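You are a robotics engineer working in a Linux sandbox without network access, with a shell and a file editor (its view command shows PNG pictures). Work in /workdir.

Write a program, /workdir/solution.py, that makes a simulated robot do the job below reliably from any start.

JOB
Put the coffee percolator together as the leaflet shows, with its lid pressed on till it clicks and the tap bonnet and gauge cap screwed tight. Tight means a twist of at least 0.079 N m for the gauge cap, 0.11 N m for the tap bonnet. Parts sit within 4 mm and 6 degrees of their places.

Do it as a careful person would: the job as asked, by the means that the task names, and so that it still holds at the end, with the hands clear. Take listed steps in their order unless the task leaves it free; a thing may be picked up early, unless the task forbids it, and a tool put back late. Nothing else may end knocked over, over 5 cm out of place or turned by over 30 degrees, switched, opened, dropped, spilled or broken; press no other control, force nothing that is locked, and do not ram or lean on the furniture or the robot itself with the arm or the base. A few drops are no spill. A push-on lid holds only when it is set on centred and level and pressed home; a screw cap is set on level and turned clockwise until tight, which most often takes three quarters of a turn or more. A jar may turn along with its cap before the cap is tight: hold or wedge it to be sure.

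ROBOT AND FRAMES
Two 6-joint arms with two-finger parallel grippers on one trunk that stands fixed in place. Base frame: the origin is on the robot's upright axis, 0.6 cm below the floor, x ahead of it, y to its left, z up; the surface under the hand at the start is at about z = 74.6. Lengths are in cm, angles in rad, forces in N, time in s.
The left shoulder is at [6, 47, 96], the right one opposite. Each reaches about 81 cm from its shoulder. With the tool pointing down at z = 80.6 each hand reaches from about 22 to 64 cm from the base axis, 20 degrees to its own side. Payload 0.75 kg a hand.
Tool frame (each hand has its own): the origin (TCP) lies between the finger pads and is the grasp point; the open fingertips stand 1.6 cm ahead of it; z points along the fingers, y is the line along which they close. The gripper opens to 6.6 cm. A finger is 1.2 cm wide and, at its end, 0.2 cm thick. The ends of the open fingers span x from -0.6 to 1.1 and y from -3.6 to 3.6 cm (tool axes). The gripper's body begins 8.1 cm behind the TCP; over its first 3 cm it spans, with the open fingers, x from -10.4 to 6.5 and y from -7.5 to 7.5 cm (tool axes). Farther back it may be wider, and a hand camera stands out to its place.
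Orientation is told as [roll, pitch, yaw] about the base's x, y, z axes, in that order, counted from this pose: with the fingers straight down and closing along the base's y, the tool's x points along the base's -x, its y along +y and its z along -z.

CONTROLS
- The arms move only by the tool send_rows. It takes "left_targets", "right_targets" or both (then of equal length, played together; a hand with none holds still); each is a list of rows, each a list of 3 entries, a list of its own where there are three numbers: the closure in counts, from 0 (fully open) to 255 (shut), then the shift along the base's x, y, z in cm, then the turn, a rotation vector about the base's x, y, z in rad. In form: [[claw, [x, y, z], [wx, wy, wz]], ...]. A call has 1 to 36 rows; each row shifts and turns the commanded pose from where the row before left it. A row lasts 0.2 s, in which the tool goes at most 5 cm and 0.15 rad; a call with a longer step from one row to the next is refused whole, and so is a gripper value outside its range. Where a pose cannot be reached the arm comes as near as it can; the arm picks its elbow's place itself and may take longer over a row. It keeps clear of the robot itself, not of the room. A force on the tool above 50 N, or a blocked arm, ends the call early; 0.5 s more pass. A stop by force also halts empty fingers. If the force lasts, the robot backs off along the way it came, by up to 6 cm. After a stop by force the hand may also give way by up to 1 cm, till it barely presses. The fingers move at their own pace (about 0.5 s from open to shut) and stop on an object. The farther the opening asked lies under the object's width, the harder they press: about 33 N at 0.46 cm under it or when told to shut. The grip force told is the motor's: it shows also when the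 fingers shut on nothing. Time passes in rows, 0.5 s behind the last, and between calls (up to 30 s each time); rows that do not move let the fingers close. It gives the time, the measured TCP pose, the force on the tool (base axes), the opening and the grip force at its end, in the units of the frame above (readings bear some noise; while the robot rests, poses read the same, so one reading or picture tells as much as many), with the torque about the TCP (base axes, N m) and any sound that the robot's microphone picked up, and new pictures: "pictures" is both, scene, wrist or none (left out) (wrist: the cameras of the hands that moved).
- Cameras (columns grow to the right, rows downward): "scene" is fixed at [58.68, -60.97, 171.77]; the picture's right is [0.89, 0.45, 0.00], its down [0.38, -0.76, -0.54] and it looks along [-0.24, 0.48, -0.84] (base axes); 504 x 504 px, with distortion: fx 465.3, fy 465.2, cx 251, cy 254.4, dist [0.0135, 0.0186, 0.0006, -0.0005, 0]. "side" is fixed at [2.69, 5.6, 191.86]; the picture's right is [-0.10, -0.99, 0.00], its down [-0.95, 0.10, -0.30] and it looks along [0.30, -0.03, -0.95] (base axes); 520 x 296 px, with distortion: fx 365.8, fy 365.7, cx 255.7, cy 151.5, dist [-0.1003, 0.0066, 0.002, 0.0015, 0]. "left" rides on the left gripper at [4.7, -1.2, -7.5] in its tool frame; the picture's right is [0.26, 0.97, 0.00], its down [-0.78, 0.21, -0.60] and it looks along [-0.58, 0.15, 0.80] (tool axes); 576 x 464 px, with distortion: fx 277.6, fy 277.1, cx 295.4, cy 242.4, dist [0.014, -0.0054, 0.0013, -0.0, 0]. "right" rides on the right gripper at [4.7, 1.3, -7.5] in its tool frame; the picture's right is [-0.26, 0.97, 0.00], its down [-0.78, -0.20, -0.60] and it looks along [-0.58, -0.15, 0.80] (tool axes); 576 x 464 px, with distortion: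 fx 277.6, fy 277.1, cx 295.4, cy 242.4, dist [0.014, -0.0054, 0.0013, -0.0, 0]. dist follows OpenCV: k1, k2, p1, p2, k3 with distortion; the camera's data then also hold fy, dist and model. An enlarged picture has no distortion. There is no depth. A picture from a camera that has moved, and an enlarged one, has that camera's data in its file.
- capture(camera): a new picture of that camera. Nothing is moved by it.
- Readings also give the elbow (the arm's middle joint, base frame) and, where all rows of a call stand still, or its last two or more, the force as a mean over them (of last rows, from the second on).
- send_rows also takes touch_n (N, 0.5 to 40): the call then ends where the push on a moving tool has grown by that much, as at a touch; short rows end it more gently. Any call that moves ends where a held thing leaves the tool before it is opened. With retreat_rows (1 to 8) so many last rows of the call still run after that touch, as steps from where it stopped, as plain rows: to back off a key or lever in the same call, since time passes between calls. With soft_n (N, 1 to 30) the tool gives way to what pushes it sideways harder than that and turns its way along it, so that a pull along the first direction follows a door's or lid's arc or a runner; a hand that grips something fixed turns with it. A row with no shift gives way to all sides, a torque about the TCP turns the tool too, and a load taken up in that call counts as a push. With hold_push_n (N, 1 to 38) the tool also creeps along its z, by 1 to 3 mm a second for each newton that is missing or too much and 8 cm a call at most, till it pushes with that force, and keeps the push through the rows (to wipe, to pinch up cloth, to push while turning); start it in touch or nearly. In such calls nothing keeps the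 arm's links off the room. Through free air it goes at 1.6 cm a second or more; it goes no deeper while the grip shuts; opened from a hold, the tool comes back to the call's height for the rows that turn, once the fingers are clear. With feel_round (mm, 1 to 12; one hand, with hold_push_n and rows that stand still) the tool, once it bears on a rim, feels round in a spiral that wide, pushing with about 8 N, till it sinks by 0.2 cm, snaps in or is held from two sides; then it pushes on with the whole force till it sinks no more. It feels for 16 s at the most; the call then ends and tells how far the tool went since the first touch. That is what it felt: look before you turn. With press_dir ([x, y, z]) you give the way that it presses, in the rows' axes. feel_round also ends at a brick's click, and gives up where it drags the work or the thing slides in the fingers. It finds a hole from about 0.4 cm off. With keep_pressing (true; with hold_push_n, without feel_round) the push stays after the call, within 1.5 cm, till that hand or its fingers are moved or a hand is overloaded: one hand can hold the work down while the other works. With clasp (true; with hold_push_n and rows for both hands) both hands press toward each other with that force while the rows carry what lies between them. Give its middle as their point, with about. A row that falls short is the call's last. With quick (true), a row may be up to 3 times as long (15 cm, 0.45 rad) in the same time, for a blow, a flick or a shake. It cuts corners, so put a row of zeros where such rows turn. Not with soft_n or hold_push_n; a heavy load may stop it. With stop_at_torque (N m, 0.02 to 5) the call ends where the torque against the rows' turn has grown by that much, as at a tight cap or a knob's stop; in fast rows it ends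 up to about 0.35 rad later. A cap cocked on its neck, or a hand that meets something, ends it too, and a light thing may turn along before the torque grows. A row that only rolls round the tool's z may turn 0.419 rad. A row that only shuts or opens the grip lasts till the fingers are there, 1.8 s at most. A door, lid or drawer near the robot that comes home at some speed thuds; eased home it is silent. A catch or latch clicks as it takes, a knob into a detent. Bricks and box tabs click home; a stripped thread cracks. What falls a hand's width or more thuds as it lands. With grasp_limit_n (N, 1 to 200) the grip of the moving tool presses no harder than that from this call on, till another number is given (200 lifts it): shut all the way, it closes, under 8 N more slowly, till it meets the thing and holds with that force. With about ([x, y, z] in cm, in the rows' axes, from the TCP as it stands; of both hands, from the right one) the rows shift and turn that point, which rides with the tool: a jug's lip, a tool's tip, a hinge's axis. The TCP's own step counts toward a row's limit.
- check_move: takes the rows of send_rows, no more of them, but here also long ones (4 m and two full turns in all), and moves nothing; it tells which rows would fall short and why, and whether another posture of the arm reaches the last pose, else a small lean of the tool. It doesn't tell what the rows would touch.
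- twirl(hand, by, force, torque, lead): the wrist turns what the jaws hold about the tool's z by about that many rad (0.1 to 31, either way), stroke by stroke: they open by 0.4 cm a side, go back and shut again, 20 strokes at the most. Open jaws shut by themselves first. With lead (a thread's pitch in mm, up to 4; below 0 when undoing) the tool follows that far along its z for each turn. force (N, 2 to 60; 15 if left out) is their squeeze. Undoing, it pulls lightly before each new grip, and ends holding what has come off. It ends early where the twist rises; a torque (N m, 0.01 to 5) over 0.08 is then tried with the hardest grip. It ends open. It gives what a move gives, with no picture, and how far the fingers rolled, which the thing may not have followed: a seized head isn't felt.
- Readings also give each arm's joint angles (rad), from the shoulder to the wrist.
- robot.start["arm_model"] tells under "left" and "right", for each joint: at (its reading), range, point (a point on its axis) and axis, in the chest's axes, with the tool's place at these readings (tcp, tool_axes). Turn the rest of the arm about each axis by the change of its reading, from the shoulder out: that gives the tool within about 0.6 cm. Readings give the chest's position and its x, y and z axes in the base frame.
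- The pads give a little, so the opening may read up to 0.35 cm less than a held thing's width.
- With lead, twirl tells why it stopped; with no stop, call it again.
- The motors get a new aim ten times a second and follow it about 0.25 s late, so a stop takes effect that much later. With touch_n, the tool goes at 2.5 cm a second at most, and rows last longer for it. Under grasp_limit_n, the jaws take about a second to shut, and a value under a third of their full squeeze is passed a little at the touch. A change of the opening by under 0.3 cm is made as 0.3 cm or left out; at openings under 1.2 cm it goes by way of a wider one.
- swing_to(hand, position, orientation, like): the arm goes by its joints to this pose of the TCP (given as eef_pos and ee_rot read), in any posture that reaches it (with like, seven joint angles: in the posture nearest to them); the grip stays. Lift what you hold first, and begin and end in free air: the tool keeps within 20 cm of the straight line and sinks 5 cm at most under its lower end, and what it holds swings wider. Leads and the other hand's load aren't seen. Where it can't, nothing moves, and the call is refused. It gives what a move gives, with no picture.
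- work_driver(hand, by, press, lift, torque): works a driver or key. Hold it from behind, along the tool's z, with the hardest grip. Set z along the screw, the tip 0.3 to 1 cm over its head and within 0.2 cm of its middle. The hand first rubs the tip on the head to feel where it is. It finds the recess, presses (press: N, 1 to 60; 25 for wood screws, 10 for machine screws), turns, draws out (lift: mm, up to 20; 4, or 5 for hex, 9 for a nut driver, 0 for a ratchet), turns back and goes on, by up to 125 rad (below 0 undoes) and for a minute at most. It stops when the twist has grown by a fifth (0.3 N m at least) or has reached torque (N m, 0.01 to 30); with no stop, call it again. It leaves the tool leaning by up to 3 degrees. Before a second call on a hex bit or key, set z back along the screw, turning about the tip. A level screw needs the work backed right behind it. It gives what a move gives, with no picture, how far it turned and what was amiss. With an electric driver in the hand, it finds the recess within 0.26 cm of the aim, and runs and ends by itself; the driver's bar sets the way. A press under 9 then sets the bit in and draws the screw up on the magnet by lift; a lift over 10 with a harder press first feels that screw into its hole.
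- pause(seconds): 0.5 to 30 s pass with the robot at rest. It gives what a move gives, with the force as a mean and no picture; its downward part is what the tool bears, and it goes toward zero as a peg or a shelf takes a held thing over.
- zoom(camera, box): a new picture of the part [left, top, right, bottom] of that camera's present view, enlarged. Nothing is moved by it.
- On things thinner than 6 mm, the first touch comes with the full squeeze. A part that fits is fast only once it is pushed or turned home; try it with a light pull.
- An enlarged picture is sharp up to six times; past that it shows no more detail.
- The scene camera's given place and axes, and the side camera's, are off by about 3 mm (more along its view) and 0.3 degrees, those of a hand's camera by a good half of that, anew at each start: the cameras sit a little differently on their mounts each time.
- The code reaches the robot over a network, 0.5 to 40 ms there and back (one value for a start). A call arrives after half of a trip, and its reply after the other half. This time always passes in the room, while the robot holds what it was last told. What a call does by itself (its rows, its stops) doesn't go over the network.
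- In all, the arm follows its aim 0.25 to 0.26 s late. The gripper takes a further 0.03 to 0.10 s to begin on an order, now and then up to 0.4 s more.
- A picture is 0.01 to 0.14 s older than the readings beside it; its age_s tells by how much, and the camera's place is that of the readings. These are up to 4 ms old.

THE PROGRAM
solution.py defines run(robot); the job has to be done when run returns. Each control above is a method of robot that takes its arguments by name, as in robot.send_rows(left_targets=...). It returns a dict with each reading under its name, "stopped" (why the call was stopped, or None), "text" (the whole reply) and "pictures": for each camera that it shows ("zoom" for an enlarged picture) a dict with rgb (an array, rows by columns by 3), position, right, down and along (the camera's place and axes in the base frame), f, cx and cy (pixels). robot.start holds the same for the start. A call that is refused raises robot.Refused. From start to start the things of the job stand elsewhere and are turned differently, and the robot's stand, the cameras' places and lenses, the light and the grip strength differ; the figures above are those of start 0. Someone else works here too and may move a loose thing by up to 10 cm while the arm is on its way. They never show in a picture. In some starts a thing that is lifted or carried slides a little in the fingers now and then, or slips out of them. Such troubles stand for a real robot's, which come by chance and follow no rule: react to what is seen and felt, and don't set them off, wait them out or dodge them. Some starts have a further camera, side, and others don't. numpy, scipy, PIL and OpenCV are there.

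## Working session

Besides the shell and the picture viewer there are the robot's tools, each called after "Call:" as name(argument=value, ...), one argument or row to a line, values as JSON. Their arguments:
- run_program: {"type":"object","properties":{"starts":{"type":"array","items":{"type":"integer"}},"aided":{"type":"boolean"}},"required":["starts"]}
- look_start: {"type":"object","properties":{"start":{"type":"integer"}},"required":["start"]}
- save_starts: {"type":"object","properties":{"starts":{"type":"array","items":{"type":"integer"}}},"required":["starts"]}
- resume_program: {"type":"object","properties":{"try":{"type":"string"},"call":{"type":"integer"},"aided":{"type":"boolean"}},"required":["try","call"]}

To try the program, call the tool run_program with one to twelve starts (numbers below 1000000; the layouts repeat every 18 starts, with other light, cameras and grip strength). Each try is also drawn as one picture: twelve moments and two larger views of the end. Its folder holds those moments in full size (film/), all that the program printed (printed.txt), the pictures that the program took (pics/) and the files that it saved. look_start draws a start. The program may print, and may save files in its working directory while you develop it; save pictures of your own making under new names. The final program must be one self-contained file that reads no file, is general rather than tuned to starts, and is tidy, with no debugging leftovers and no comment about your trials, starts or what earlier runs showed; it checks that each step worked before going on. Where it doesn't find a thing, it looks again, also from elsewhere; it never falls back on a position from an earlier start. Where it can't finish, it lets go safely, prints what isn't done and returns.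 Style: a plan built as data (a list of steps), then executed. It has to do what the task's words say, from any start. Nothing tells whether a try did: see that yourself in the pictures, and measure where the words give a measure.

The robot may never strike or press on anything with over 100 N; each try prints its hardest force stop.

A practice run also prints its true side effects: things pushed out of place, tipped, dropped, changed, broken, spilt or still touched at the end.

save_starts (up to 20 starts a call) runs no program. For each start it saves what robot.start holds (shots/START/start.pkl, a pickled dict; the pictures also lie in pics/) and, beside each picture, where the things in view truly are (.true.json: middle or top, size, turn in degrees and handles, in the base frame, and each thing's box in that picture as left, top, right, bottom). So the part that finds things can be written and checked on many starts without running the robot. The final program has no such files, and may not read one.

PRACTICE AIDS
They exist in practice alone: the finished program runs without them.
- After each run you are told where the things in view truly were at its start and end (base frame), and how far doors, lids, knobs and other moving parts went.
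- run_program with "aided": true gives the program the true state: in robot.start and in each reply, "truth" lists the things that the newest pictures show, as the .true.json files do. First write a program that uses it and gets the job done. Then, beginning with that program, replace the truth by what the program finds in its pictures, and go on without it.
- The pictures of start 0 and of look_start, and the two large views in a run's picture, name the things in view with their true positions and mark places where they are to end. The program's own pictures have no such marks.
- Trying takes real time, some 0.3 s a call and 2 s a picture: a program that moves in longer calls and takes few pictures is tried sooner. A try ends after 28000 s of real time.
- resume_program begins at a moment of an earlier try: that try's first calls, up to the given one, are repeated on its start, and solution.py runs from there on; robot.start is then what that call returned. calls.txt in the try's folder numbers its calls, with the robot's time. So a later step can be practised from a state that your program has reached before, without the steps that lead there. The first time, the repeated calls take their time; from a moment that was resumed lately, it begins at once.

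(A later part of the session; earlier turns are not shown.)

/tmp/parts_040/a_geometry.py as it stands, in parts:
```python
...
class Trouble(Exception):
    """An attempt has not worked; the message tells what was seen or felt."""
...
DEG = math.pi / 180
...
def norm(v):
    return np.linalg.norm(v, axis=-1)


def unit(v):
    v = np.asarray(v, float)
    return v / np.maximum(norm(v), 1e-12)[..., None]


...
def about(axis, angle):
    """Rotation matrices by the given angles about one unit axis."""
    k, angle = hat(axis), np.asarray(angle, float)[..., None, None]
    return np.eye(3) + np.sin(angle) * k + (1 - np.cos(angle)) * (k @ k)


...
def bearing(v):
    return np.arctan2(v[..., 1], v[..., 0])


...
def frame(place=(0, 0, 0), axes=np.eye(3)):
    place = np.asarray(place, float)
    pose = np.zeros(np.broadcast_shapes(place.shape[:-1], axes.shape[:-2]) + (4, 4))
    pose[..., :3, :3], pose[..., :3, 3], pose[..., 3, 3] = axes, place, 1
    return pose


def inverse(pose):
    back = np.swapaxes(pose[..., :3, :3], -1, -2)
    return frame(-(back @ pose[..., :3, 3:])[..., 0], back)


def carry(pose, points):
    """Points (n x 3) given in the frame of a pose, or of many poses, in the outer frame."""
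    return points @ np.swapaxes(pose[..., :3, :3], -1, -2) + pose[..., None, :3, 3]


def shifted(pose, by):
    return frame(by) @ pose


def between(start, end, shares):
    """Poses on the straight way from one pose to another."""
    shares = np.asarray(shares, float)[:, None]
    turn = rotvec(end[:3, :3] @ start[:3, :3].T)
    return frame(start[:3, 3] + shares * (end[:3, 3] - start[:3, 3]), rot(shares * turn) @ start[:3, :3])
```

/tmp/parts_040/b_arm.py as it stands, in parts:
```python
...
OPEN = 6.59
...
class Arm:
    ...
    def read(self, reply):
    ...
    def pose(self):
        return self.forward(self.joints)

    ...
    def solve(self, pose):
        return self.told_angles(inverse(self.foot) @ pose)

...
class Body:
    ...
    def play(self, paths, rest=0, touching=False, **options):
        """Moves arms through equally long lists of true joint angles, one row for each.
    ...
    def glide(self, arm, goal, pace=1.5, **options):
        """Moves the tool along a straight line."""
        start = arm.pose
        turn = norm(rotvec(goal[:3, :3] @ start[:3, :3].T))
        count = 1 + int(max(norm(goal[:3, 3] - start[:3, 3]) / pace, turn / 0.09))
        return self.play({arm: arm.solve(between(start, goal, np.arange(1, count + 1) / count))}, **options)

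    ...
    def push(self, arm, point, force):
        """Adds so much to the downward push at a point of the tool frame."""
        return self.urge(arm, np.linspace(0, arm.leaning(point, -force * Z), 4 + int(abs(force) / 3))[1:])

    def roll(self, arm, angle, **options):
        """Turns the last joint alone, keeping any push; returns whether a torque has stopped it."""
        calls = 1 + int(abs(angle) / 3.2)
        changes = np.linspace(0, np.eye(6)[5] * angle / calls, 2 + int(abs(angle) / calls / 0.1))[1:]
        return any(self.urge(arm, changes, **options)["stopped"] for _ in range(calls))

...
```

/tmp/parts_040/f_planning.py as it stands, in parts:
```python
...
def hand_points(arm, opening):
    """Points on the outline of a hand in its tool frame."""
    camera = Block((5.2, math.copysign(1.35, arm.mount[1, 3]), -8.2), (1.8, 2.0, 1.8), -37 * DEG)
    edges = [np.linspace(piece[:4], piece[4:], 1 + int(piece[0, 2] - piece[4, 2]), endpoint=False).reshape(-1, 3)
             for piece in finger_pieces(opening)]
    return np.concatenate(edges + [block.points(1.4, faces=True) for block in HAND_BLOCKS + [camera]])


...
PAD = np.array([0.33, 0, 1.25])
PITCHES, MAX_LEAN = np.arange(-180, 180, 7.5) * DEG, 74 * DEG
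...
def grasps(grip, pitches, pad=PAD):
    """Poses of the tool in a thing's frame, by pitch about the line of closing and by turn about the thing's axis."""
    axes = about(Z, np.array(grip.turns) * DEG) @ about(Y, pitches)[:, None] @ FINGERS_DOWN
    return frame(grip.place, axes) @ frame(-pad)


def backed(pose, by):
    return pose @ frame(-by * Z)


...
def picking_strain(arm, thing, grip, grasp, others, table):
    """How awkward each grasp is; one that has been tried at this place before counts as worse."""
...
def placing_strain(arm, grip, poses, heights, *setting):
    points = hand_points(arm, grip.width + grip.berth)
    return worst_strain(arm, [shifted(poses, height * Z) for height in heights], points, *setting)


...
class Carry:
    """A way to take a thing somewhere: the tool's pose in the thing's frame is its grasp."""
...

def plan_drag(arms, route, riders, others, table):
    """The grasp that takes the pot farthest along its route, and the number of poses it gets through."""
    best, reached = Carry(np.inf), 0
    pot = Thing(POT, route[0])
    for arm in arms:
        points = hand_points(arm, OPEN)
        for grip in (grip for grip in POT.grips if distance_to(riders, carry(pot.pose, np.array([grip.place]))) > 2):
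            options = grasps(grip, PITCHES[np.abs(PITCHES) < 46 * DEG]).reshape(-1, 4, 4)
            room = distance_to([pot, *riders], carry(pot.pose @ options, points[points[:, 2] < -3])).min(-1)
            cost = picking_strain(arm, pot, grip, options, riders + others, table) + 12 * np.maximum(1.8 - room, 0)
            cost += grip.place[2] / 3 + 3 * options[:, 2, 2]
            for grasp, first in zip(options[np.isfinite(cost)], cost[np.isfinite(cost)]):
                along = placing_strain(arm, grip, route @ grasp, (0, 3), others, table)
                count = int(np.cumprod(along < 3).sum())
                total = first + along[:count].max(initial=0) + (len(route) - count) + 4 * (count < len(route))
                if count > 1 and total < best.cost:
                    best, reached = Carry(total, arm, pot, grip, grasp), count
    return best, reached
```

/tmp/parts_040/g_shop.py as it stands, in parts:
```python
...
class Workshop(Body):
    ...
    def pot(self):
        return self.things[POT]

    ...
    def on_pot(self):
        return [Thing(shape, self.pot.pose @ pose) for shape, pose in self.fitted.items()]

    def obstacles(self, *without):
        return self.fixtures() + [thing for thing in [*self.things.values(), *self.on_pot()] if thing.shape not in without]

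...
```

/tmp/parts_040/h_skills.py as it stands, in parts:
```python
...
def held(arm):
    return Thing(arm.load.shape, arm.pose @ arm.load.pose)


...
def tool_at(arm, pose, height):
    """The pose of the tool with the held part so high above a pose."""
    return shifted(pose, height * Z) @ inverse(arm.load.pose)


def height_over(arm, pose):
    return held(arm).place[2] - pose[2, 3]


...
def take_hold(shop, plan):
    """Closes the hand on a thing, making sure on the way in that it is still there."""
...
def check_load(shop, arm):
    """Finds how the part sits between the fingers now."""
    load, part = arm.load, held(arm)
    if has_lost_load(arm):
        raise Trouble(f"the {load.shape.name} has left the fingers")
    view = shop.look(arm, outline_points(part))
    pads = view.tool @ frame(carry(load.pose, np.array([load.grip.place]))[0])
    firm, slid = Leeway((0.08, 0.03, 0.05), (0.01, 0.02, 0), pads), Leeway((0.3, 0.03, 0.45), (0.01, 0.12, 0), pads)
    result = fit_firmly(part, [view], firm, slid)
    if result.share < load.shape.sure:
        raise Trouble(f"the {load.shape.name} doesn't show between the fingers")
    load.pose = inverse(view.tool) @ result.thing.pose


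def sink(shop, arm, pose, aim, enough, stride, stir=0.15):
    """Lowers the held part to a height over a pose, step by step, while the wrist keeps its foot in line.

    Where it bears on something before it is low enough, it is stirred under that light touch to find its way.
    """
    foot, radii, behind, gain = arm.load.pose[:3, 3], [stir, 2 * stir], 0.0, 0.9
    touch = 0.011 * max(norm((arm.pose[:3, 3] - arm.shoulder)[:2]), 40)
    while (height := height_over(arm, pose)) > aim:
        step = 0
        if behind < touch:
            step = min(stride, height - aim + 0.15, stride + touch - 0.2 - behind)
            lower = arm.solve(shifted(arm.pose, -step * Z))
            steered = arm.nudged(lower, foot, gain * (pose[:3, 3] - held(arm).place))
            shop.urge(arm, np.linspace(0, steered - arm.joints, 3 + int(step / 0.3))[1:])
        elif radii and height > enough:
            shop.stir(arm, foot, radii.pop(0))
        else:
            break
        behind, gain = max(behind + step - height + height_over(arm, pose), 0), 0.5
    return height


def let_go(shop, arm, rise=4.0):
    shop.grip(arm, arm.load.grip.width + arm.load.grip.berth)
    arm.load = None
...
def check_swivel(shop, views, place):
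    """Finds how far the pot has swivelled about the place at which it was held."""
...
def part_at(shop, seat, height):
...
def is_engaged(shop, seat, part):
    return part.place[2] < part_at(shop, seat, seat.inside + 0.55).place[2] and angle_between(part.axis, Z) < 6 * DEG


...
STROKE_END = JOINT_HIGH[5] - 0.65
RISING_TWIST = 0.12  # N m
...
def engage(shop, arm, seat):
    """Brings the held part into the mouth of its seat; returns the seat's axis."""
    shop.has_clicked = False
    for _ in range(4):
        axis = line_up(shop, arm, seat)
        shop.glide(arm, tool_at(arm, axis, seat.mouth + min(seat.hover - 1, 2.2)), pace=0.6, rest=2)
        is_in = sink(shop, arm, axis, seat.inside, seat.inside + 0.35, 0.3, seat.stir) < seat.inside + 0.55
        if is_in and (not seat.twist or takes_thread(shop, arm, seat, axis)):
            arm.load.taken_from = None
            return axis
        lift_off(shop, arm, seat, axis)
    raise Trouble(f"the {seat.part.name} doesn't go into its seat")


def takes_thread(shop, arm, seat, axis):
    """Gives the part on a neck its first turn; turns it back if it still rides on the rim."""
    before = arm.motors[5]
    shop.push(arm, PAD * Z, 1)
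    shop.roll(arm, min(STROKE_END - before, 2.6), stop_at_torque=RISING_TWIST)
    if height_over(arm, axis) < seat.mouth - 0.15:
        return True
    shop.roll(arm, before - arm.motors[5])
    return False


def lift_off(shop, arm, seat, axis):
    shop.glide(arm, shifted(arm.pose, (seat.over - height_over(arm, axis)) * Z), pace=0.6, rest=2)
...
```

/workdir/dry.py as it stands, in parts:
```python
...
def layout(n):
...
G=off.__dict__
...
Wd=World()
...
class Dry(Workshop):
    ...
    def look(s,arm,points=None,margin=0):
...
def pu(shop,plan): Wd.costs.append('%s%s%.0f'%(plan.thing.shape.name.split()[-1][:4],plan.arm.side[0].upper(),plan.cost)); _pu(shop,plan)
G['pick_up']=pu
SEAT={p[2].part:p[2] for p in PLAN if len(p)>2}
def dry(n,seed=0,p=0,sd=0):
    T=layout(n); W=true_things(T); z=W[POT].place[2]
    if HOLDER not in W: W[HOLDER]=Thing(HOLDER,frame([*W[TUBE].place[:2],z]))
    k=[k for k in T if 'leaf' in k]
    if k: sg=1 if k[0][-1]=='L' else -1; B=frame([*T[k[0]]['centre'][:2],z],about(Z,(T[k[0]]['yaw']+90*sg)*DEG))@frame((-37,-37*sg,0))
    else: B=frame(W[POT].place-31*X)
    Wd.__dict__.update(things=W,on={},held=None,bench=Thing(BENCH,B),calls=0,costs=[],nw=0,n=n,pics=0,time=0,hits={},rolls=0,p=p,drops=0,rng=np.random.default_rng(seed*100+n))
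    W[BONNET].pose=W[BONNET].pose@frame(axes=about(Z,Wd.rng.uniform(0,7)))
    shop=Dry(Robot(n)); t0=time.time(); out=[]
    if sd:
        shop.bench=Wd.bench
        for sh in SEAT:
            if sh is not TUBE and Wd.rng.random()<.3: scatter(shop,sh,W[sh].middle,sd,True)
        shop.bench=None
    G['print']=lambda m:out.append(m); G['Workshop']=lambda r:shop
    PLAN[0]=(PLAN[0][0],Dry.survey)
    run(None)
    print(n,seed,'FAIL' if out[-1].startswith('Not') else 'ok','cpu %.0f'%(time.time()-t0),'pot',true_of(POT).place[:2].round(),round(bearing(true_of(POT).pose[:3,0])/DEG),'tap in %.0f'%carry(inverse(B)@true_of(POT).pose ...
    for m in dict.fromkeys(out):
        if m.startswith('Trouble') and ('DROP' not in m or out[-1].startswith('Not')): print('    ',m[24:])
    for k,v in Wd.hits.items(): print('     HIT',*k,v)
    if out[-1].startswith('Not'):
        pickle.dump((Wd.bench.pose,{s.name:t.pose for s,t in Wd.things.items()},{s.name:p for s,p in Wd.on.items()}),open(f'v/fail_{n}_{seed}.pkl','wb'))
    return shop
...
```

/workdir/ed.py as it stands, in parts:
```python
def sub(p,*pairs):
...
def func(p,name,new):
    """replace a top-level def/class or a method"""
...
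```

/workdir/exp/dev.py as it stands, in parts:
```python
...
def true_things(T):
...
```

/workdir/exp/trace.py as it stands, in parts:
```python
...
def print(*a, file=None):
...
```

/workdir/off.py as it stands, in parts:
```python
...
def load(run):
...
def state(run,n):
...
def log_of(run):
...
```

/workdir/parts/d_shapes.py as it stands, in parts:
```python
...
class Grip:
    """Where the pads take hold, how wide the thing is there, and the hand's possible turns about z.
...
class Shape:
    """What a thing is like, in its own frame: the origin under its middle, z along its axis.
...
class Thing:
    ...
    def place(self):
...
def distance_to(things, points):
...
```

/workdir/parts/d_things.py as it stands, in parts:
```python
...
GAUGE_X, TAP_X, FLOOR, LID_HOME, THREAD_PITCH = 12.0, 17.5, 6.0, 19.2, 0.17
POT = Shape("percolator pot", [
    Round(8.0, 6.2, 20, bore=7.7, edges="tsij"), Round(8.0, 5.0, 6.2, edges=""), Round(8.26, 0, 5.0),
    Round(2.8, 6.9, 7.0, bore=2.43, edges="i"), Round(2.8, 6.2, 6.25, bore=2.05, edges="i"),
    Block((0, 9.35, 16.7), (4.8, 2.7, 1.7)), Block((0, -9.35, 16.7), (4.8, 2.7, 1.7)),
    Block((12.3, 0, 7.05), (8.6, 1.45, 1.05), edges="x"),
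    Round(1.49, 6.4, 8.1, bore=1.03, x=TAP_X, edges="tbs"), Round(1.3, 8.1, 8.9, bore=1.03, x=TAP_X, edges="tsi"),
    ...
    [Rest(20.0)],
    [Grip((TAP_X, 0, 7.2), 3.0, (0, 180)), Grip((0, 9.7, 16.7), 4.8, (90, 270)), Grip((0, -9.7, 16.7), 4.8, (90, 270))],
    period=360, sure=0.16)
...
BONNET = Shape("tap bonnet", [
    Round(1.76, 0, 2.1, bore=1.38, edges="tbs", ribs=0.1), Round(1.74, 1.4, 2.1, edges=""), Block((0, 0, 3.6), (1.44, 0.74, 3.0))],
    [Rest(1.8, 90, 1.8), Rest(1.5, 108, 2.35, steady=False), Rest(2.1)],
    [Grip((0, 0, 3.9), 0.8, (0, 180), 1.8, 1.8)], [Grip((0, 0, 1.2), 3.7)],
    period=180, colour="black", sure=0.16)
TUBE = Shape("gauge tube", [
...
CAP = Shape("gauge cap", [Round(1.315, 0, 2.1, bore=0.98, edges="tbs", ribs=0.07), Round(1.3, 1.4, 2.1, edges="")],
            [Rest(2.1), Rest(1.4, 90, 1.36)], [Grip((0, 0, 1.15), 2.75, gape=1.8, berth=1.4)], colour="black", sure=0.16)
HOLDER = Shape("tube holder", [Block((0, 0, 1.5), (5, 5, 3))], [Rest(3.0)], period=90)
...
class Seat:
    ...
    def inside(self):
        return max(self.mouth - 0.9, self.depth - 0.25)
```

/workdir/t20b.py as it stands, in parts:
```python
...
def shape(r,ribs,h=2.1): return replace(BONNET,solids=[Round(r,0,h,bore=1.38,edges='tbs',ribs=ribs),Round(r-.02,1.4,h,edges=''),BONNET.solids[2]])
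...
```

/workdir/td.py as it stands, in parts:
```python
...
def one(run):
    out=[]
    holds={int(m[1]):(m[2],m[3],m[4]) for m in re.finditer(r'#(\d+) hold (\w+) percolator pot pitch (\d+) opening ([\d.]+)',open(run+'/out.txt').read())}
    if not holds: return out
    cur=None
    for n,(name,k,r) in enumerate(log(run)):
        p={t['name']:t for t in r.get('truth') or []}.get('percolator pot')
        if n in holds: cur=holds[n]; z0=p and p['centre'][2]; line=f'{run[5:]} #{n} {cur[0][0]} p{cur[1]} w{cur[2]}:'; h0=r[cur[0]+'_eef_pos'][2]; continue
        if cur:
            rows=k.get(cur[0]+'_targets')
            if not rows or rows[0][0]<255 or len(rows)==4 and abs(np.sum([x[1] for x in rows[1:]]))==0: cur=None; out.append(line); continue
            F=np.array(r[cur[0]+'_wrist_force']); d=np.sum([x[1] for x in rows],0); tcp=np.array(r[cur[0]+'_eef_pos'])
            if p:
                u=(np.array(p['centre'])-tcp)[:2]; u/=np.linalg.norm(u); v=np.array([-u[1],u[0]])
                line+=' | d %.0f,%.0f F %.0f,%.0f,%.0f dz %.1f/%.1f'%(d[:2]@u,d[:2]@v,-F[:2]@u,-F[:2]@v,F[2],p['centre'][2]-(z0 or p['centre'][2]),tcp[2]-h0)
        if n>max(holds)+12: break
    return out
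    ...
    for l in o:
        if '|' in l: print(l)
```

```bash
cd /workdir && python3 - <<'E'
from ed import *
sub('parts/d_things.py','period=180, colour="black", sure=0.16','period=180, colour="black", sure=0.2','berth=1.4)], colour="black", sure=0.16','berth=1.4)], colour="black", sure=0.22',
'''        return max(self.mouth - 0.9, self.depth - 0.25)
''','''        return max(self.mouth - 0.9, self.depth - 0.25)

    @property
    def engaged(self):
        return min(self.inside + 0.55, self.mouth - 0.2)
''')
sub('parts/h_skills.py','''    """Finds how the part sits between the fingers now."""''','''    """Finds how the part sits between the fingers now; a black one shows less clearly against them."""''',
'''    if result.share < load.shape.sure:
        raise Trouble(f"the {load.shape.name} doesn't show between''','''    if result.share < load.shape.sure * (0.75 if load.shape.colour == "black" else 1):
        raise Trouble(f"the {load.shape.name} doesn't show between''',
'''    touch = 0.011 * max(norm((arm.pose[:3, 3] - arm.shoulder)[:2]), 40)
    while (height := height_over(arm, pose)) > aim:
        step = 0
''','''    reach = max(norm((arm.pose[:3, 3] - arm.shoulder)[:2]), 40)
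    while (height := height_over(arm, pose)) > aim:
        step, touch = 0, 0.011 * reach + 0.6 * (arm.force[2] < 3)
''',
'part_at(shop, seat, seat.inside + 0.55).place[2]','part_at(shop, seat, seat.engaged).place[2]',
'''        shop.glide(arm, tool_at(arm, axis, seat.mouth + min(seat.hover - 1, 2.2)), pace=0.6, rest=2)
''','''        shop.glide(arm, tool_at(arm, axis, seat.mouth + min(seat.hover - 0.3, 2.9)), pace=0.6, rest=2)
        shop.glide(arm, shifted(arm.pose, -0.7 * Z), rest=2)
''')
func('parts/h_skills.py','takes_thread','''def takes_thread(shop, arm, seat, axis):
    """Gives the part on a neck its first turn; turns it back if that doesn't draw it down, as it rides on the rim."""
    shop.push(arm, PAD * Z, 1)
    angle, start = arm.motors[5], height_over(arm, axis)
    for _ in range(3):
        if not shop.roll(arm, STROKE_END - arm.motors[5], stop_at_torque=RISING_TWIST):
            break
    if height_over(arm, axis) < np.clip(start - 0.05, seat.depth - 0.15, seat.engaged):
        return True
    shop.roll(arm, angle - 0.1 - arm.motors[5])
    return False
''')
E
cat > ts.py <<'E'
import sys,re,glob,collections
D=collections.defaultdict(list)
for run in sorted(sum([glob.glob(f'runs/{a}*') for a in sys.argv[1:]],[])):
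    eng=False; cnt=collections.defaultdict(list)
    for l in open(run+'/out.txt'):
        if 'glide engage' in l: eng=True; stirs=0
        if 'urge' in l and eng: F=float(re.search(r'F \[([^\]]*)\]',l)[1].split()[2]); stirs+='stir' in l
        if 'SUNK' in l and eng:
            m=re.search(r'SUNK (.*) to ([\d.]+) aim ([\d.]+)',l); d=float(m[2])-float(m[3]); eng=False
            cnt[m[1]].append('%.1f/%.0f'%(d,F) if d>.55 else '.:;'[stirs])
    for k,v in cnt.items(): D[k].append(','.join(v))
for k,v in D.items(): print(k.split()[-1],' '.join(v))
E
python3 ts.py 039 040
```

```text
stem . . . . . . . . . . . . : . . . . . . . .
spring . . . . : . . . . . . . . . . . . . . . . .
basket . . 0.8/-0,. . . . . . . . . : . . . . . . . . ; .
spreader . . : . . . . . . . : . . . . . . . . ; : .
lid ; . . . : . . . 0.6/-1,. . . . . . . . . . . . . .
seal : . . : . : : . 2.5/0,. 2.8/-0,. . . . . : . . . ; . . .
bonnet 1.7/-1,. . ; 0.6/9,; . ; . . ; 1.9/-0,. . ; 0.6/6,: . . ; : . ; . . :
tube . . . 0.7/1,. . . ; . 0.8/1,. . . . . . . . . . . . . ;
cap 0.6/0,; : 1.6/0,0.7/10,; 0.8/0,. 0.6/4,. . 1.4/1,; ; 1.2/0,. 0.6/1,. 1.4/-0,; 1.3/0,. 1.2/1,0.6/9,. 1.5/0,. : . 1.0/-0,. 1.2/0,. . : 0.7/0,. 0.8/0,:
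```

```bash
cd /workdir && cat > td2.py <<'E'
import pickle,sys,re,glob,numpy as np
from multiprocessing import Pool
def log(run):
    f=open(f'{run}/log.pkl','rb')
    while True:
        try: yield pickle.load(f)
        except EOFError: return
def one(run):
    out=[]; cur=None
    holds={int(m[1]):(m[2],m[3],m[4]) for m in re.finditer(r'#(\d+) hold (\w+) percolator pot pitch (\d+) opening ([\d.]+)',open(run+'/out.txt').read())}
    for n,(name,k,r) in enumerate(log(run)):
        if n in holds: cur=holds[n]; line=f'{run[14:]} #{n} {cur[0][0]} p{cur[1]} w{cur[2][:3]}:'; top=0; continue
        if cur:
            rows=k.get(cur[0]+'_targets')
            if not rows or rows[0][0]<255: cur=None; out.append((top,line)); continue
            F=np.array(r[cur[0]+'_wrist_force']); top=max(top,np.linalg.norm(F))
            line+=' %.0f/%.0f'%(np.linalg.norm(F[:2]),F[2])+'!'*int(np.linalg.norm(r[cur[0]+'_ft_torque'][:2])>1)
    return out
R=sum(Pool(3).map(one,sorted(sum([glob.glob(f'runs/{a}*') for a in sys.argv[1:]],[]))),[])
print(len(R),'drags')
for t,l in R:
    if t>12: print(l)
E
python3 td2.py 040; grep -n -B14 "Trouble" runs/040_start184/out.txt | grep -v settle | cut -c1-165
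```

```text
42 drags
181 #126 r p15 w2.9: 7/-5 7/-6 6/-4 13/9
181 #268 r p15 w2.9: 8/4 8/3 15/7
182 #26 r p0 w4.9: 5/-0 5/-0 4/-1 5/0 5/-2 12/5 12/1 14/5 11/-0 15/5 8/-3
184 #23 r p45 w4.9: 4/1 4/0 8/-2 8/-1 13/6 9/0 11/2 12/3
184 #276 r p15 w2.9: 18/11 12/0 10/-2 9/1 13/3 11/0 13/2
184 #424 l p38 w4.9: 13/4 10/6 12/9 11/10 8/13 10/14 7/13 10/12
184 #464 l p15 w4.9: 11/-3 11/-4 10/-5 10/-6 10/-7 9/-7
184 #629 l p15 w4.9: 23/16 16/8 21/19 19/23 14/23 13/23! 11/19!
43 #73 r p15 w2.9: 6/-1 4/0 6/0 7/1 2/-0 7/4 8/0 17/10
43 #229 r p15 w2.9: 6/5 12/0 20/11 10/-0 9/-1 9/1 11/0 20/9
46 #234 r p15 w2.9: 3/-2 8/5 17/8 17/2 14/1 18/3 16/2
46 #292 r p15 w2.9: 3/-3 9/5 12/3 14/2 18/4 15/1
327-    #410 fit find_on_seat tap seal share 0.79 n 195 d [-0.01 -0.06 -1.12] turn [-0.09  1.14  0.  ]
328-  #410 SEAT tap seal [-0.01 -0.06 -0.12] 1.1 true None
329-Done: push the seal into the tap.
330-== #410 step 7 screw the tap bonnet tight  cpu 133 mem 325 20:18
331-    #414 fit take_hold percolator pot share 0.37 n 822 d [0.09 0.1  0.03] turn [0.   0.   0.39]
333-    #416 fit take_hold percolator pot share 0.35 n 1425 d [ 0.01 -0.04 -0.06] turn [0.   0.   0.06]
335-    #423 fit take_hold percolator pot share 0.36 n 1864 d [ 0.06  0.05 -0.04] turn [0.   0.   0.32]
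336-  #424 hold left percolator pot pitch 38 opening 4.99 q [-0.3   0.83  0.89 -0.66  1.41 -1.55]
337-    #434 glide let_go miss [-0.35  0.07  0.01] turn [ 0.19  0.17 -0.63] F [-0.44  0.46 -1.37] 
338-    #435 glide drag_pot miss [0.02 0.1  0.16] turn [-0.02  0.15  0.13] F [ 2.41 -2.77  0.11] 
339-    #436 fit check_pot percolator pot share 0.08 n 645 d [ 0.09 -0.84  0.  ] turn [0.   0.   1.77]
340-    #436 fit check_pot percolator pot share 0.10 n 656 d [-0.16 -0.85  0.  ] turn [0.   0.   3.32]
341:Trouble while trying to screw the tap bonnet tight: the pot is no longer where it was seen
--
498-Done: screw the tap bonnet tight.
499-== #621 step 8 slide the gauge tube into its sockets  cpu 234 mem 326 20:32
500-    #624 fit take_hold percolator pot share 0.37 n 499 d [-0.24  0.14  0.07] turn [0.   0.   1.71]
502-    #626 fit take_hold percolator pot share 0.32 n 930 d [-0.21  0.12 -0.04] turn [0.   0.   1.93]
503-    #626 fit take_hold percolator pot share 0.34 n 431 d [ 0.    0.01 -0.01] turn [0. 0. 0.]
505-    #628 fit take_hold percolator pot share 0.31 n 1316 d [-0.23  0.13  0.02] turn [0.   0.   1.75]
506-    #628 fit take_hold percolator pot share 0.32 n 384 d [ 0.01 -0.   -0.01] turn [0. 0. 0.]
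507-  #629 hold left percolator pot pitch 15 opening 4.99 q [-0.76  0.12  1.93 -0.    0.84 -0.01]
508-    #638 glide let_go miss [-0.06 -0.06 -0.28] turn [0.46 0.57 0.04] F [-2.38  1.12 -0.21] 
509-    #639 glide drag_pot miss [-0.34 -0.4   0.14] turn [-0.14 -0.06 -0.82] F [-0.87  0.52 -0.97] 
510-    #640 fit check_pot percolator pot share 0.07 n 581 d [0.01 0.05 0.  ] turn [0.   0.   0.49]
511-    #640 fit check_pot percolator pot share 0.07 n 593 d [-0.86  0.37  0.  ] turn [ 0.    0.   -0.41]
512:Trouble while trying to slide the gauge tube into its sockets: the pot is no longer where it was seen
```

```bash
cd /workdir && R=runs/040_start184; python3 mont.py 2 0.7 $R/fit_423_pot.jpg $R/fit_436_pot.jpg $R/fit_628_pot.jpg $R/fit_640_pot.jpg; python3 - <<'E'
from off import *
run='040_start184'
for n in sorted(int(f.split('_')[-1][:-4]) for f in glob.glob(f'runs/{run}/state_*.pkl')):
    if 400<n<700:
        s=state(run,n)[0]; print(n,s.pot.place,round(bearing(s.pot.pose[:3,0])/DEG))
L=log_of(run)
for n in list(range(424,434))+list(range(629,638)):
    r=L[n][2]; print(n,r['left_eef_pos'],np.round(np.array(r['left_ee_rot'])/DEG),r['left_wrist_force'],r['left_ft_torque'],r['left_gripper_width'])
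E
```

```text
410 [54.07  8.32 74.43] 167
436 [57.02 -2.82 74.43] -132
457 [49.43  3.53 74.49] -143
545 [42.66 12.46 74.35] -132
621 [43.1  11.96 74.35] -136
640 [45.36  5.24 74.35] -77
660 [36.96  8.95 74.48] -88
683 [37.01  9.07 74.34] -88
424 [55.89, 18.38, 91.12] [-2. 36. 70.] [-1.9, 3.0, 0.9] [-0.34, -0.11, 0.0] 4.99
425 [56.12, 18.28, 91.17] [-2. 35. 70.] [-8.3, 9.4, 3.5] [-0.18, 0.29, -0.74] 4.99
426 [55.82, 17.59, 91.73] [-2. 35. 73.] [-1.1, 10.1, 5.5] [0.02, 0.86, -1.21] 4.99
427 [54.36, 15.97, 92.88] [-3. 35. 80.] [-3.5, 11.0, 9.2] [0.13, 0.89, -1.06] 5.03
428 [52.63, 13.38, 94.29] [-5. 36. 86.] [-5.6, 9.0, 10.2] [-0.08, 0.73, -0.71] 5.03
429 [51.85, 11.47, 95.06] [-5. 37. 91.] [-4.5, 6.4, 12.9] [-0.1, 0.46, -0.46] 5.03
430 [50.73, 9.84, 95.52] [-6. 37. 98.] [-4.3, 8.6, 14.5] [-0.2, 0.42, -0.45] 5.03
431 [49.36, 7.62, 95.81] [ -7.  38. 107.] [-3.3, 6.3, 13.2] [0.02, -0.19, -0.1] 5.03
432 [48.0, 5.25, 96.15] [ -7.  39. 117.] [-5.2, 8.9, 11.9] [0.14, -0.1, 0.02] 4.99
433 [47.52, 4.89, 95.48] [ -7.  38. 117.] [-1.1, 0.4, 0.0] [-0.01, -0.03, -0.02] 5.81
629 [35.46, 18.81, 91.8] [  3. -13. -50.] [-1.7, 0.1, 4.6] [0.48, -0.28, 0.28] 4.99
630 [35.98, 18.69, 92.04] [  3. -12. -52.] [-12.3, 19.5, 15.5] [-0.13, 0.35, -0.18] 4.99
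631 [36.66, 17.4, 93.28] [  3. -12. -51.] [-7.3, 14.0, 8.2] [0.43, -0.01, 0.32] 4.99
632 [37.28, 15.59, 94.5] [  4. -14. -48.] [-9.7, 18.3, 19.0] [0.51, -0.03, 0.31] 4.99
633 [37.88, 12.88, 95.77] [  4. -16. -44.] [-8.3, 16.7, 23.3] [0.54, -0.39, 0.38] 4.99
634 [36.72, 9.67, 95.9] [  3. -17. -40.] [-8.6, 11.6, 22.9] [0.6, -0.4, 0.35] 4.99
635 [36.7, 7.35, 96.23] [  4. -17. -32.] [-8.3, 10.5, 23.2] [1.1, -0.87, 0.51] 4.99
636 [35.19, 3.71, 95.63] [  3. -17. -23.] [-8.0, 7.9, 19.4] [0.89, -0.56, 0.37] 4.88
637 [34.72, 3.71, 94.35] [  4. -15. -23.] [-1.9, 2.1, 1.0] [-0.01, 0.15, 0.13] 5.81
```

View /workdir/v/a.png

```text
The path /workdir/v/a.png does not exist. Please provide a valid path.
```

```bash
cd /workdir && python3 - <<'E'
s=open('td.py').read()
s=s.replace("line+=' | d %.0f,%.0f F %.0f,%.0f,%.0f dz %.1f/%.1f'%(d[:2]@u,d[:2]@v,-F[:2]@u,-F[:2]@v,F[2],p['centre'][2]-(z0 or p['centre'][2]),tcp[2]-h0)","line+=' | d %.0f,%.0f F %.0f,%.0f,%.0f tilt %d h %.1f'%(d[:2]@u,d[:2]@v,-F[:2]@u,-F[:2]@v,F[2],p['tilt'],tcp[2]-h0)")
s=s.replace("if '|' in l: print(l)","if '|' in l and (' w4' in l or ' w5' in l or re.search('tilt ([3-9]|\\d\\d)',l)): print(l)")
open('td3.py','w').write(s)
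E
python3 td3.py 030 034 038 039 2>/dev/null | cut -c1-200; python3 - <<'E'
import sys; sys.argv=['x']
from dry import *
for n in range(18):
    p=true_things(layout(n))[POT]; print(n,p.place[:2].round(),round(bearing(p.pose[:3,0])/DEG),end=' | ')
E
```

```text
030_start10 #290 r p0 w2.75: | d -0,1 F -1,5,40 tilt 3 h -0.5
030_start11 #179 r p0 w2.52: | d -1,3 F 2,11,41 tilt 6 h -0.6 | d 0,1 F 6,15,40 tilt 5 h -0.4
030_start4 #30 r p45 w4.97: | d -4,4 F -5,-1,-1 tilt 0 h 0.6 | d -3,4 F 2,4,-1 tilt 0 h 1.8 | d -2,3 F 1,4,-0 tilt 0 h 2.5
030_start4 #50 l p23 w4.97: | d -7,6 F -6,2,-2 tilt 0 h -0.2
030_start4 #454 r p38 w4.97: | d -5,-4 F -1,-3,1 tilt 0 h -0.6 | d -2,-1 F -1,-6,0 tilt 0 h -0.7
030_start4 #473 l p23 w4.97: | d 6,-6 F 5,2,0 tilt 0 h 0.1
030_start5 #27 l p30 w4.98: | d 2,-10 F 2,-4,-0 tilt 0 h 0.0 | d -1,-6 F -2,-7,-3 tilt 1 h 0.2 | d -2,-6 F -5,-7,-3 tilt 3 h 0.7
030_start5 #290 r p0 w2.43: | d -3,0 F -2,1,1 tilt 8 h -0.3
030_start6 #30 r p0 w2.49: | d -6,-5 F -10,-1,34 tilt 2 h -0.1 | d -2,-3 F -3,2,34 tilt 3 h -0.3 | d 2,-1 F -1,1,5 tilt 4 h -0.6
030_start6 #171 r p0 w2.58: | d 5,-3 F -2,1,3 tilt 3 h -0.6
030_start8 #214 r p0 w2.58: | d -3,3 F -16,8,36 tilt 2 h -0.1 | d -0,-1 F -9,2,35 tilt 6 h -0.4
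030_start9 #31 r p0 w2.60: | d -5,-0 F -13,-5,33 tilt 5 h -0.5 | d -4,-7 F 1,-1,3 tilt 21 h -2.5
034_start12 #30 l p38 w4.97: | d 4,-8 F 1,-4,0 tilt 0 h -0.3 | d 0,-6 F -0,-4,-0 tilt 0 h -0.5 | d -0,-6 F -3,-2,1 tilt 0 h -0.8
034_start16 #397 l p15 w4.96: | d 2,-0 F 3,3,2 tilt 0 h 0.1
034_start16 #409 l p15 w4.96: | d 1,0 F -2,2,-2 tilt 0 h 0.0
034_start20 #25 r p0 w4.99: | d -7,6 F -2,2,0 tilt 0 h -0.1 | d -7,4 F 2,4,-1 tilt 0 h -0.1 | d -6,2 F -2,5,0 tilt 0 h -0.1 | d -2,2 F -3,3,0 tilt 0 h -0.2
038_start22 #31 r p45 w4.98: | d -4,4 F -4,-1,-2 tilt 0 h 0.6 | d -3,4 F 1,5,-0 tilt 0 h 1.8 | d -2,3 F 2,7,0 tilt 0 h 2.5
038_start22 #51 l p23 w4.98: | d -8,6 F -8,5,0 tilt 0 h -0.2
038_start22 #534 r p15 w4.98: | d -3,5 F -4,7,-4 tilt 0 h 0.2 | d -2,5 F -4,6,-6 tilt 0 h 0.4
038_start23 #25 l p30 w4.97: | d 2,-10 F -2,-3,-1 tilt 0 h 0.1 | d -1,-6 F -3,-2,-0 tilt 0 h 0.3 | d -1,-6 F -3,-1,-2 tilt 0 h 0.6
038_start34 #383 l p15 w4.99: | d 1,-0 F 6,1,-1 tilt 0 h 0.0
038_start38 #25 r p0 w4.97: | d -7,5 F -5,3,-1 tilt 0 h -0.1 | d -7,4 F 1,8,1 tilt 0 h -0.1 | d -6,2 F -2,8,-0 tilt 0 h -0.2 | d -2,2 F -1,4,1 tilt 0 h -0.3
039_start40 #24 r p45 w4.98: | d -4,4 F -4,-1,-1 tilt 0 h 0.6 | d -5,5 F 2,7,0 tilt 0 h 1.8 | d -2,3 F 2,7,0 tilt 0 h 2.6
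039_start40 #41 l p15 w4.99: | d -5,6 F -1,4,-1 tilt 0 h -0.1
039_start40 #687 l p0 w4.99: | d 3,2 F 16,4,10 tilt 1 h 0.2 | d 4,-3 F 16,-4,12 tilt 1 h 0.2 | d 1,-1 F 16,-5,13 tilt 2 h 0.3
039_start46 #240 r p8 w2.99: | d 1,-1 F 26,8,19 tilt 1 h 0.3 | d 4,-1 F 3,0,3 tilt 4 h 0.9
039_start48 #24 l p38 w5.00: | d 4,-8 F 1,-5,-2 tilt 0 h -0.4 | d 0,-6 F -1,-4,-2 tilt 0 h -0.6 | d -0,-6 F -3,-3,-1 tilt 0 h -0.9
039_start55 #186 r p8 w2.98: | d 2,1 F 2,7,0 tilt 0 h 0.1 | d 1,1 F 2,10,4 tilt 6 h 0.6
039_start55 #474 l p23 w4.98: | d -2,0 F -11,1,-0 tilt 0 h -0.0
0 [55. -1.] 174 | 1 [58. -1.] 172 | 2 [44. -5.] -4 | 3 [58. -0.] 178 | 4 [53.  6.] 2 | 5 [58.  6.] -175 | 6 [ 61. -11.] -174 | 7 [ 52. -12.] 178 | 8 [60. -5.] 179 | 9 [51.  2.] -176 | 10 [61. -6.] -177 | 11 [58. -2.] 170 | 12 [61. 10.] -177 | 13 [ 61. -11.] -178 | 14 [55.  3.] 176 | 15 [61.  9.] 178 | 16 [51. -2.] 176 | 17 [53.  9.] -173 | 
```

```bash
cd /workdir && python3 - <<'E'
from off import *
for run,st,side,ns in (('040_start184',660,0,list(range(424,434))+list(range(629,638))),('040_start184',660,1,range(23,33)),('039_start40',16,1,range(24,29))):
    s=state(run,st)[0]; a=s.arms[side]; L=log_of(run); print(run,a.offsets/DEG)
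    for n in ns:
        a.read(L[n][2]); rows=L[n][1][a.side+'_targets']; print(n,'pad %.1f'%(carry(a.pose,PAD[None])[0,2]-s.table),'cmd dz %.1f'%sum(x[1][2] for x in rows),end=' | ')
    print()
E
R=runs/040_start184; python3 mont.py 2 0.7 $R/fit_423_pot.jpg $R/fit_436_pot.jpg $R/fit_628_pot.jpg $R/fit_640_pot.jpg
```

```text
040_start184 [ 0.71  0.05 -0.37 -1.88 -0.75 -4.95]
424 pad 16.5 cmd dz 0.0 | 425 pad 16.6 cmd dz -0.1 | 426 pad 17.1 cmd dz 1.2 | 427 pad 18.3 cmd dz 0.5 | 428 pad 19.8 cmd dz 0.7 | 429 pad 20.6 cmd dz 0.0 | 430 pad 21.0 cmd dz 0.0 | 431 pad 21.3 cmd dz 0.0 | 432 pad 21.6 cmd dz 0.6 | 433 pad 20.9 cmd dz 2.0 | 629 pad 16.4 cmd dz 0.0 | 630 pad 16.6 cmd dz 0.4 | 631 pad 17.9 cmd dz 1.5 | 632 pad 19.1 cmd dz 0.0 | 633 pad 20.4 cmd dz 0.0 | 634 pad 20.5 cmd dz 0.0 | 635 pad 20.8 cmd dz 0.0 | 636 pad 20.1 cmd dz 0.0 | 637 pad 18.8 cmd dz 1.8 | 
040_start184 [-1.89  0.   -0.95  6.71 -1.01  1.67]
23 pad 16.6 cmd dz 0.0 | 24 pad 16.6 cmd dz 1.2 | 25 pad 16.6 cmd dz 0.2 | 26 pad 16.5 cmd dz 0.3 | 27 pad 16.5 cmd dz 0.3 | 28 pad 16.5 cmd dz -0.5 | 29 pad 16.5 cmd dz 1.0 | 30 pad 16.6 cmd dz 0.1 | 31 pad 16.7 cmd dz 0.4 | 32 pad 16.6 cmd dz -0.3 | 
039_start40 [-1.87 -0.37 -0.62  6.73 -1.06  2.04]
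24 pad 16.8 cmd dz 0.0 | 25 pad 16.7 cmd dz 1.7 | 26 pad 16.6 cmd dz 0.3 | 27 pad 16.6 cmd dz 0.7 | 28 pad 16.7 cmd dz -0.1 | 
```

View /workdir/v/a.png

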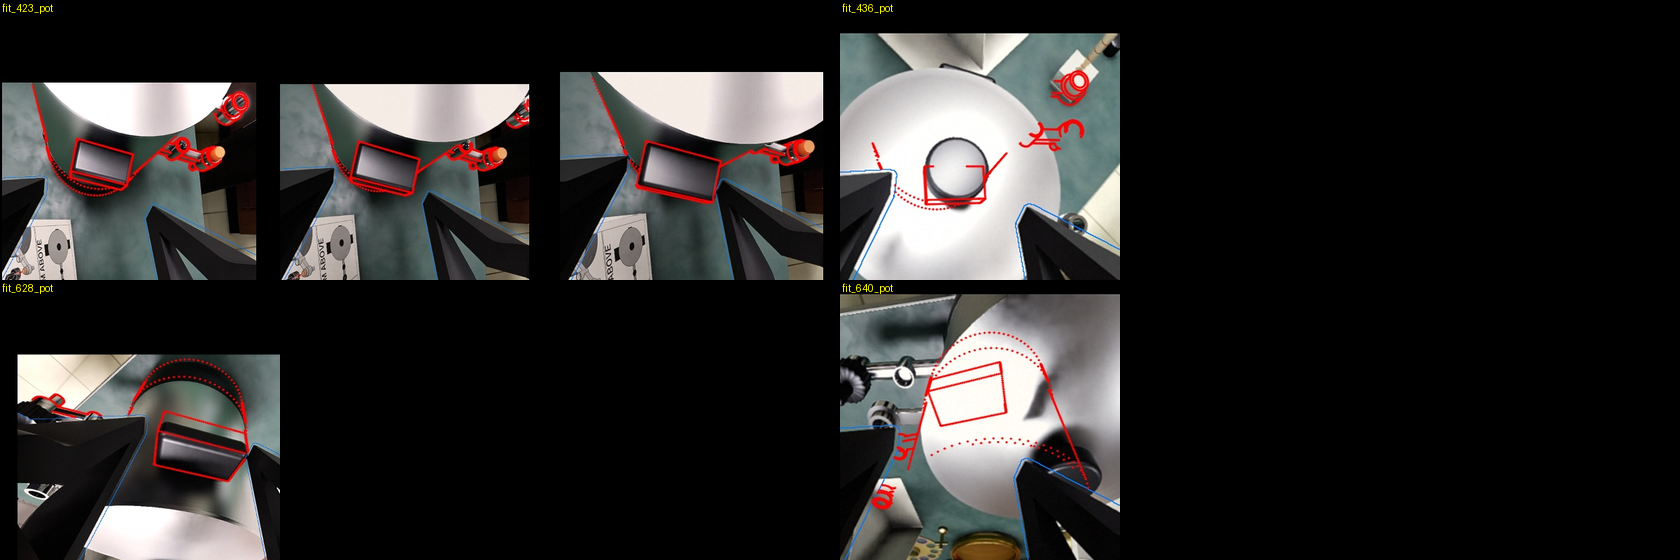

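```bash
cd /workdir && python3 - <<'E'
from ed import *
func('parts/f_planning.py','plan_drag','''def unpushed_count(route, grip):
    """How many poses of its route the pot gets through before a push on a handle, high up, might tip it."""
    places = carry(route, np.array([grip.place]))[:, 0, :2]
    pushes = np.sum(np.diff(places, axis=0) * unit(route[:, :2, 3] - places)[1:], -1)
    return len(route) if grip is TAP_GRIP else 1 + int(np.sum(np.cumsum(np.maximum(pushes, 0)) < 1.2))


def plan_drag(arms, route, riders, others, table):
    """The grasp that takes the pot farthest along its route, and the number of poses it gets through."""
    best, reached, pot = Carry(np.inf), 0, Thing(POT, route[0])
    tap_is_covered = any(rider.shape is BONNET for rider in riders)
    for arm, grip in itertools.product(arms, POT.grips[tap_is_covered:]):
        options, points = grasps(grip, PITCHES[np.abs(PITCHES) < 46 * DEG]).reshape(-1, 4, 4), hand_points(arm, OPEN)
        room = distance_to([pot, *riders], carry(pot.pose @ options, points[points[:, 2] < -3])).min(-1)
        cost = picking_strain(arm, pot, grip, options, riders + others, table) + 12 * np.maximum(1.8 - room, 0)
        cost += grip.place[2] / 3 + 3 * options[:, 2, 2]
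        safe = unpushed_count(route, grip)
        for grasp, first in zip(options[np.isfinite(cost)], cost[np.isfinite(cost)]):
            along = placing_strain(arm, grip, route @ grasp, (0, 3), others, table)
            for count in np.minimum(np.cumprod(along < 3).sum(), [safe, len(route)]):
                total = first + along[:count].max(initial=0) + len(route) - count + 4 * (count < len(route)) + 30 * (count > safe)
                if count > 1 and total < best.cost:
                    best, reached = Carry(total, arm, pot, grip, grasp), count
    return best, reached
''')
sub('parts/d_things.py','''POT = Shape("percolator pot", [''','''TAP_GRIP = Grip((TAP_X, 0, 7.2), 3.0, (0, 180))
POT = Shape("percolator pot", [''','[Grip((TAP_X, 0, 7.2), 3.0, (0, 180)), Grip((0, 9.7','[TAP_GRIP, Grip((0, 9.7')
func('parts/h_skills.py','drag_pot','''def lead_pot(shop, arm, poses):
    """Leads the hand that holds the pot through poses; returns whether it got through, as it backs off if the pot tips.

    At a handle the hand keeps its height, which keeps the pot upright.
    At the tap it eases upward as it feels itself bearing down, which would jam the pot.
    """
    level, upright, lift = arm.pose[2, 3], arm.pose, 0.0
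    for stretch in poses.reshape(-1, 4, 4, 4):
        shop.play({arm: arm.solve(shifted(stretch, lift * Z))}, touching=True)
        rise = arm.pose[2, 3] - level
        if rise > 1.6 or norm(arm.force) > 35:
            shop.glide(arm, upright, pace=0.5, touching=True)
            return False
        if rise < 0.4:
            upright = arm.pose
        if arm.load.grip is TAP_GRIP:
            lift = np.clip(lift + 0.15 * (arm.force[2] - 2), 0, 1.5)
        else:
            lift = np.clip(lift - 0.8 * rise, -1.5, 1.5)
    return True


def drag_pot(shop, route):
    """Takes the pot as far along its route as one grasp can; returns the rest of the route."""
    plan, count = plan_drag(shop.arms, route, shop.on_pot(), shop.obstacles(POT, *shop.fitted), shop.table)
    if not (arm := plan.arm):
        raise Trouble("no hand can take hold of the pot")
    take_hold(shop, plan)
    poses = np.concatenate([between(a, b, (0.25, 0.5, 0.75, 1)) for a, b in zip(route, route[1:count])])
    poses[:, 2, 3] = (arm.pose @ inverse(plan.grasp) @ frame(plan.grip.place))[2, 3] - plan.grip.place[2]
    if not lead_pot(shop, arm, poses @ plan.grasp):
        count = len(route)
    reached = held(arm).pose
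    shop.things[POT] = Thing(POT, frame([*reached[:2, 3], shop.pot.place[2]], about(Z, bearing(reached[:3, 0]))))
    let_go(shop, arm)
    shop.glide(arm, backed(arm.pose, 2), rest=3)
    check_swivel(shop, [shop.look(arm)], plan.grip.place)
    return np.concatenate([shop.pot.pose[None], route[count:]])
''')
sub('dry.py',"G['pick_up']=pu\n","""G['pick_up']=pu
_pd=plan_drag
def pd(arms,route,riders,*a):
    plan,count=_pd(arms,route,riders,*a)
    if plan.arm: Wd.drags.append('%d%s%s%d/%d%s'%(len(riders),plan.arm.side[0],'T' if plan.grip is TAP_GRIP else 'H',count,len(route),'!'*int(count>unpushed_count(route,plan.grip))))
    return plan,count
G['plan_drag']=pd
""","calls=0,costs=[]","calls=0,drags=[],costs=[]","c[-1] in '789'],flush","c[-1] in '789'],*Wd.drags,flush")
E
timeout 575 ./d 2>&1 | tail -40 | cut -c1-200
```

```text
0 0 ok cpu 45 pot [40. 0.] -116 tap in 6 drops 0 picks 10 bonnR12
1 0 ok cpu 51 pot [40. 1.] -118 tap in 5 drops 0 picks 11
2 0 ok cpu 97 pot [29. -6.] -104 tap in 5 drops 0 picks 12
3 0 ok cpu 45 pot [39. -0.] -112 tap in 6 drops 0 picks 10 bonnR14
4 0 ok cpu 54 pot [53. -3.] -138 tap in 6 drops 0 picks 10
 HIT tap seal left fetch/bring_near/slide_pot/drag_pot/lead_pot -0.3
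 HIT tap seal right fetch/bring_near/slide_pot/drag_pot/lead_pot -0.48
5 0 ok cpu 46 pot [43. -2.] -135 tap in 4 drops 0 picks 10
6 0 ok cpu 53 pot [45. -5.] -84 tap in 12 drops 0 picks 10 bonnR10
7 0 ok cpu 94 pot [37. 3.] -92 tap in 16 drops 0 picks 11 bonnR8
8 0 ok cpu 46 pot [42. 1.] -111 tap in 6 drops 0 picks 11
9 0 ok cpu 52 pot [42. 2.] -146 tap in 4 drops 0 picks 10
10 0 ok cpu 64 pot [49. -9.] -147 tap in 6 drops 0 picks 11
 HIT robot's stand left fetch/pu/pick_up/take_hold/settle -0.21
11 0 ok cpu 50 pot [46. -5.] 170 tap in 0 drops 0 picks 10 bonnR7
12 0 ok cpu 57 pot [43. 2.] -127 tap in -3 drops 0 picks 11
13 0 ok cpu 49 pot [42. -2.] -78 tap in 13 drops 0 picks 10 bonnR7
14 0 ok cpu 67 pot [41. 1.] -134 tap in 5 drops 0 picks 11
 HIT surroundings right engage/line_up/glance_at_seat/sight_seat/look_round/go/go -0.44
15 0 ok cpu 52 pot [42. 1.] -132 tap in -2 drops 0 picks 10 bonnR8
16 0 ok cpu 65 pot [43. -0.] -123 tap in 9 drops 0 picks 11
 HIT tap seal right fetch/bring_near/slide_pot/drag_pot/lead_pot -0.21
17 0 ok cpu 77 pot [41. 0.] -173 tap in -3 drops 0 picks 11 sealL7Traceback (most recent call last):
  File "<stdin>", line 68, in <module>
  File "/workdir/ed.py", line 2, in sub
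    p='/workdir/'+(p if '/' in p else 'parts/'+p); s=open(p).read()
                                                     ~~~~^^^
FileNotFoundError: [Errno 2] No such file or directory: '/workdir/parts/dry.py'
```

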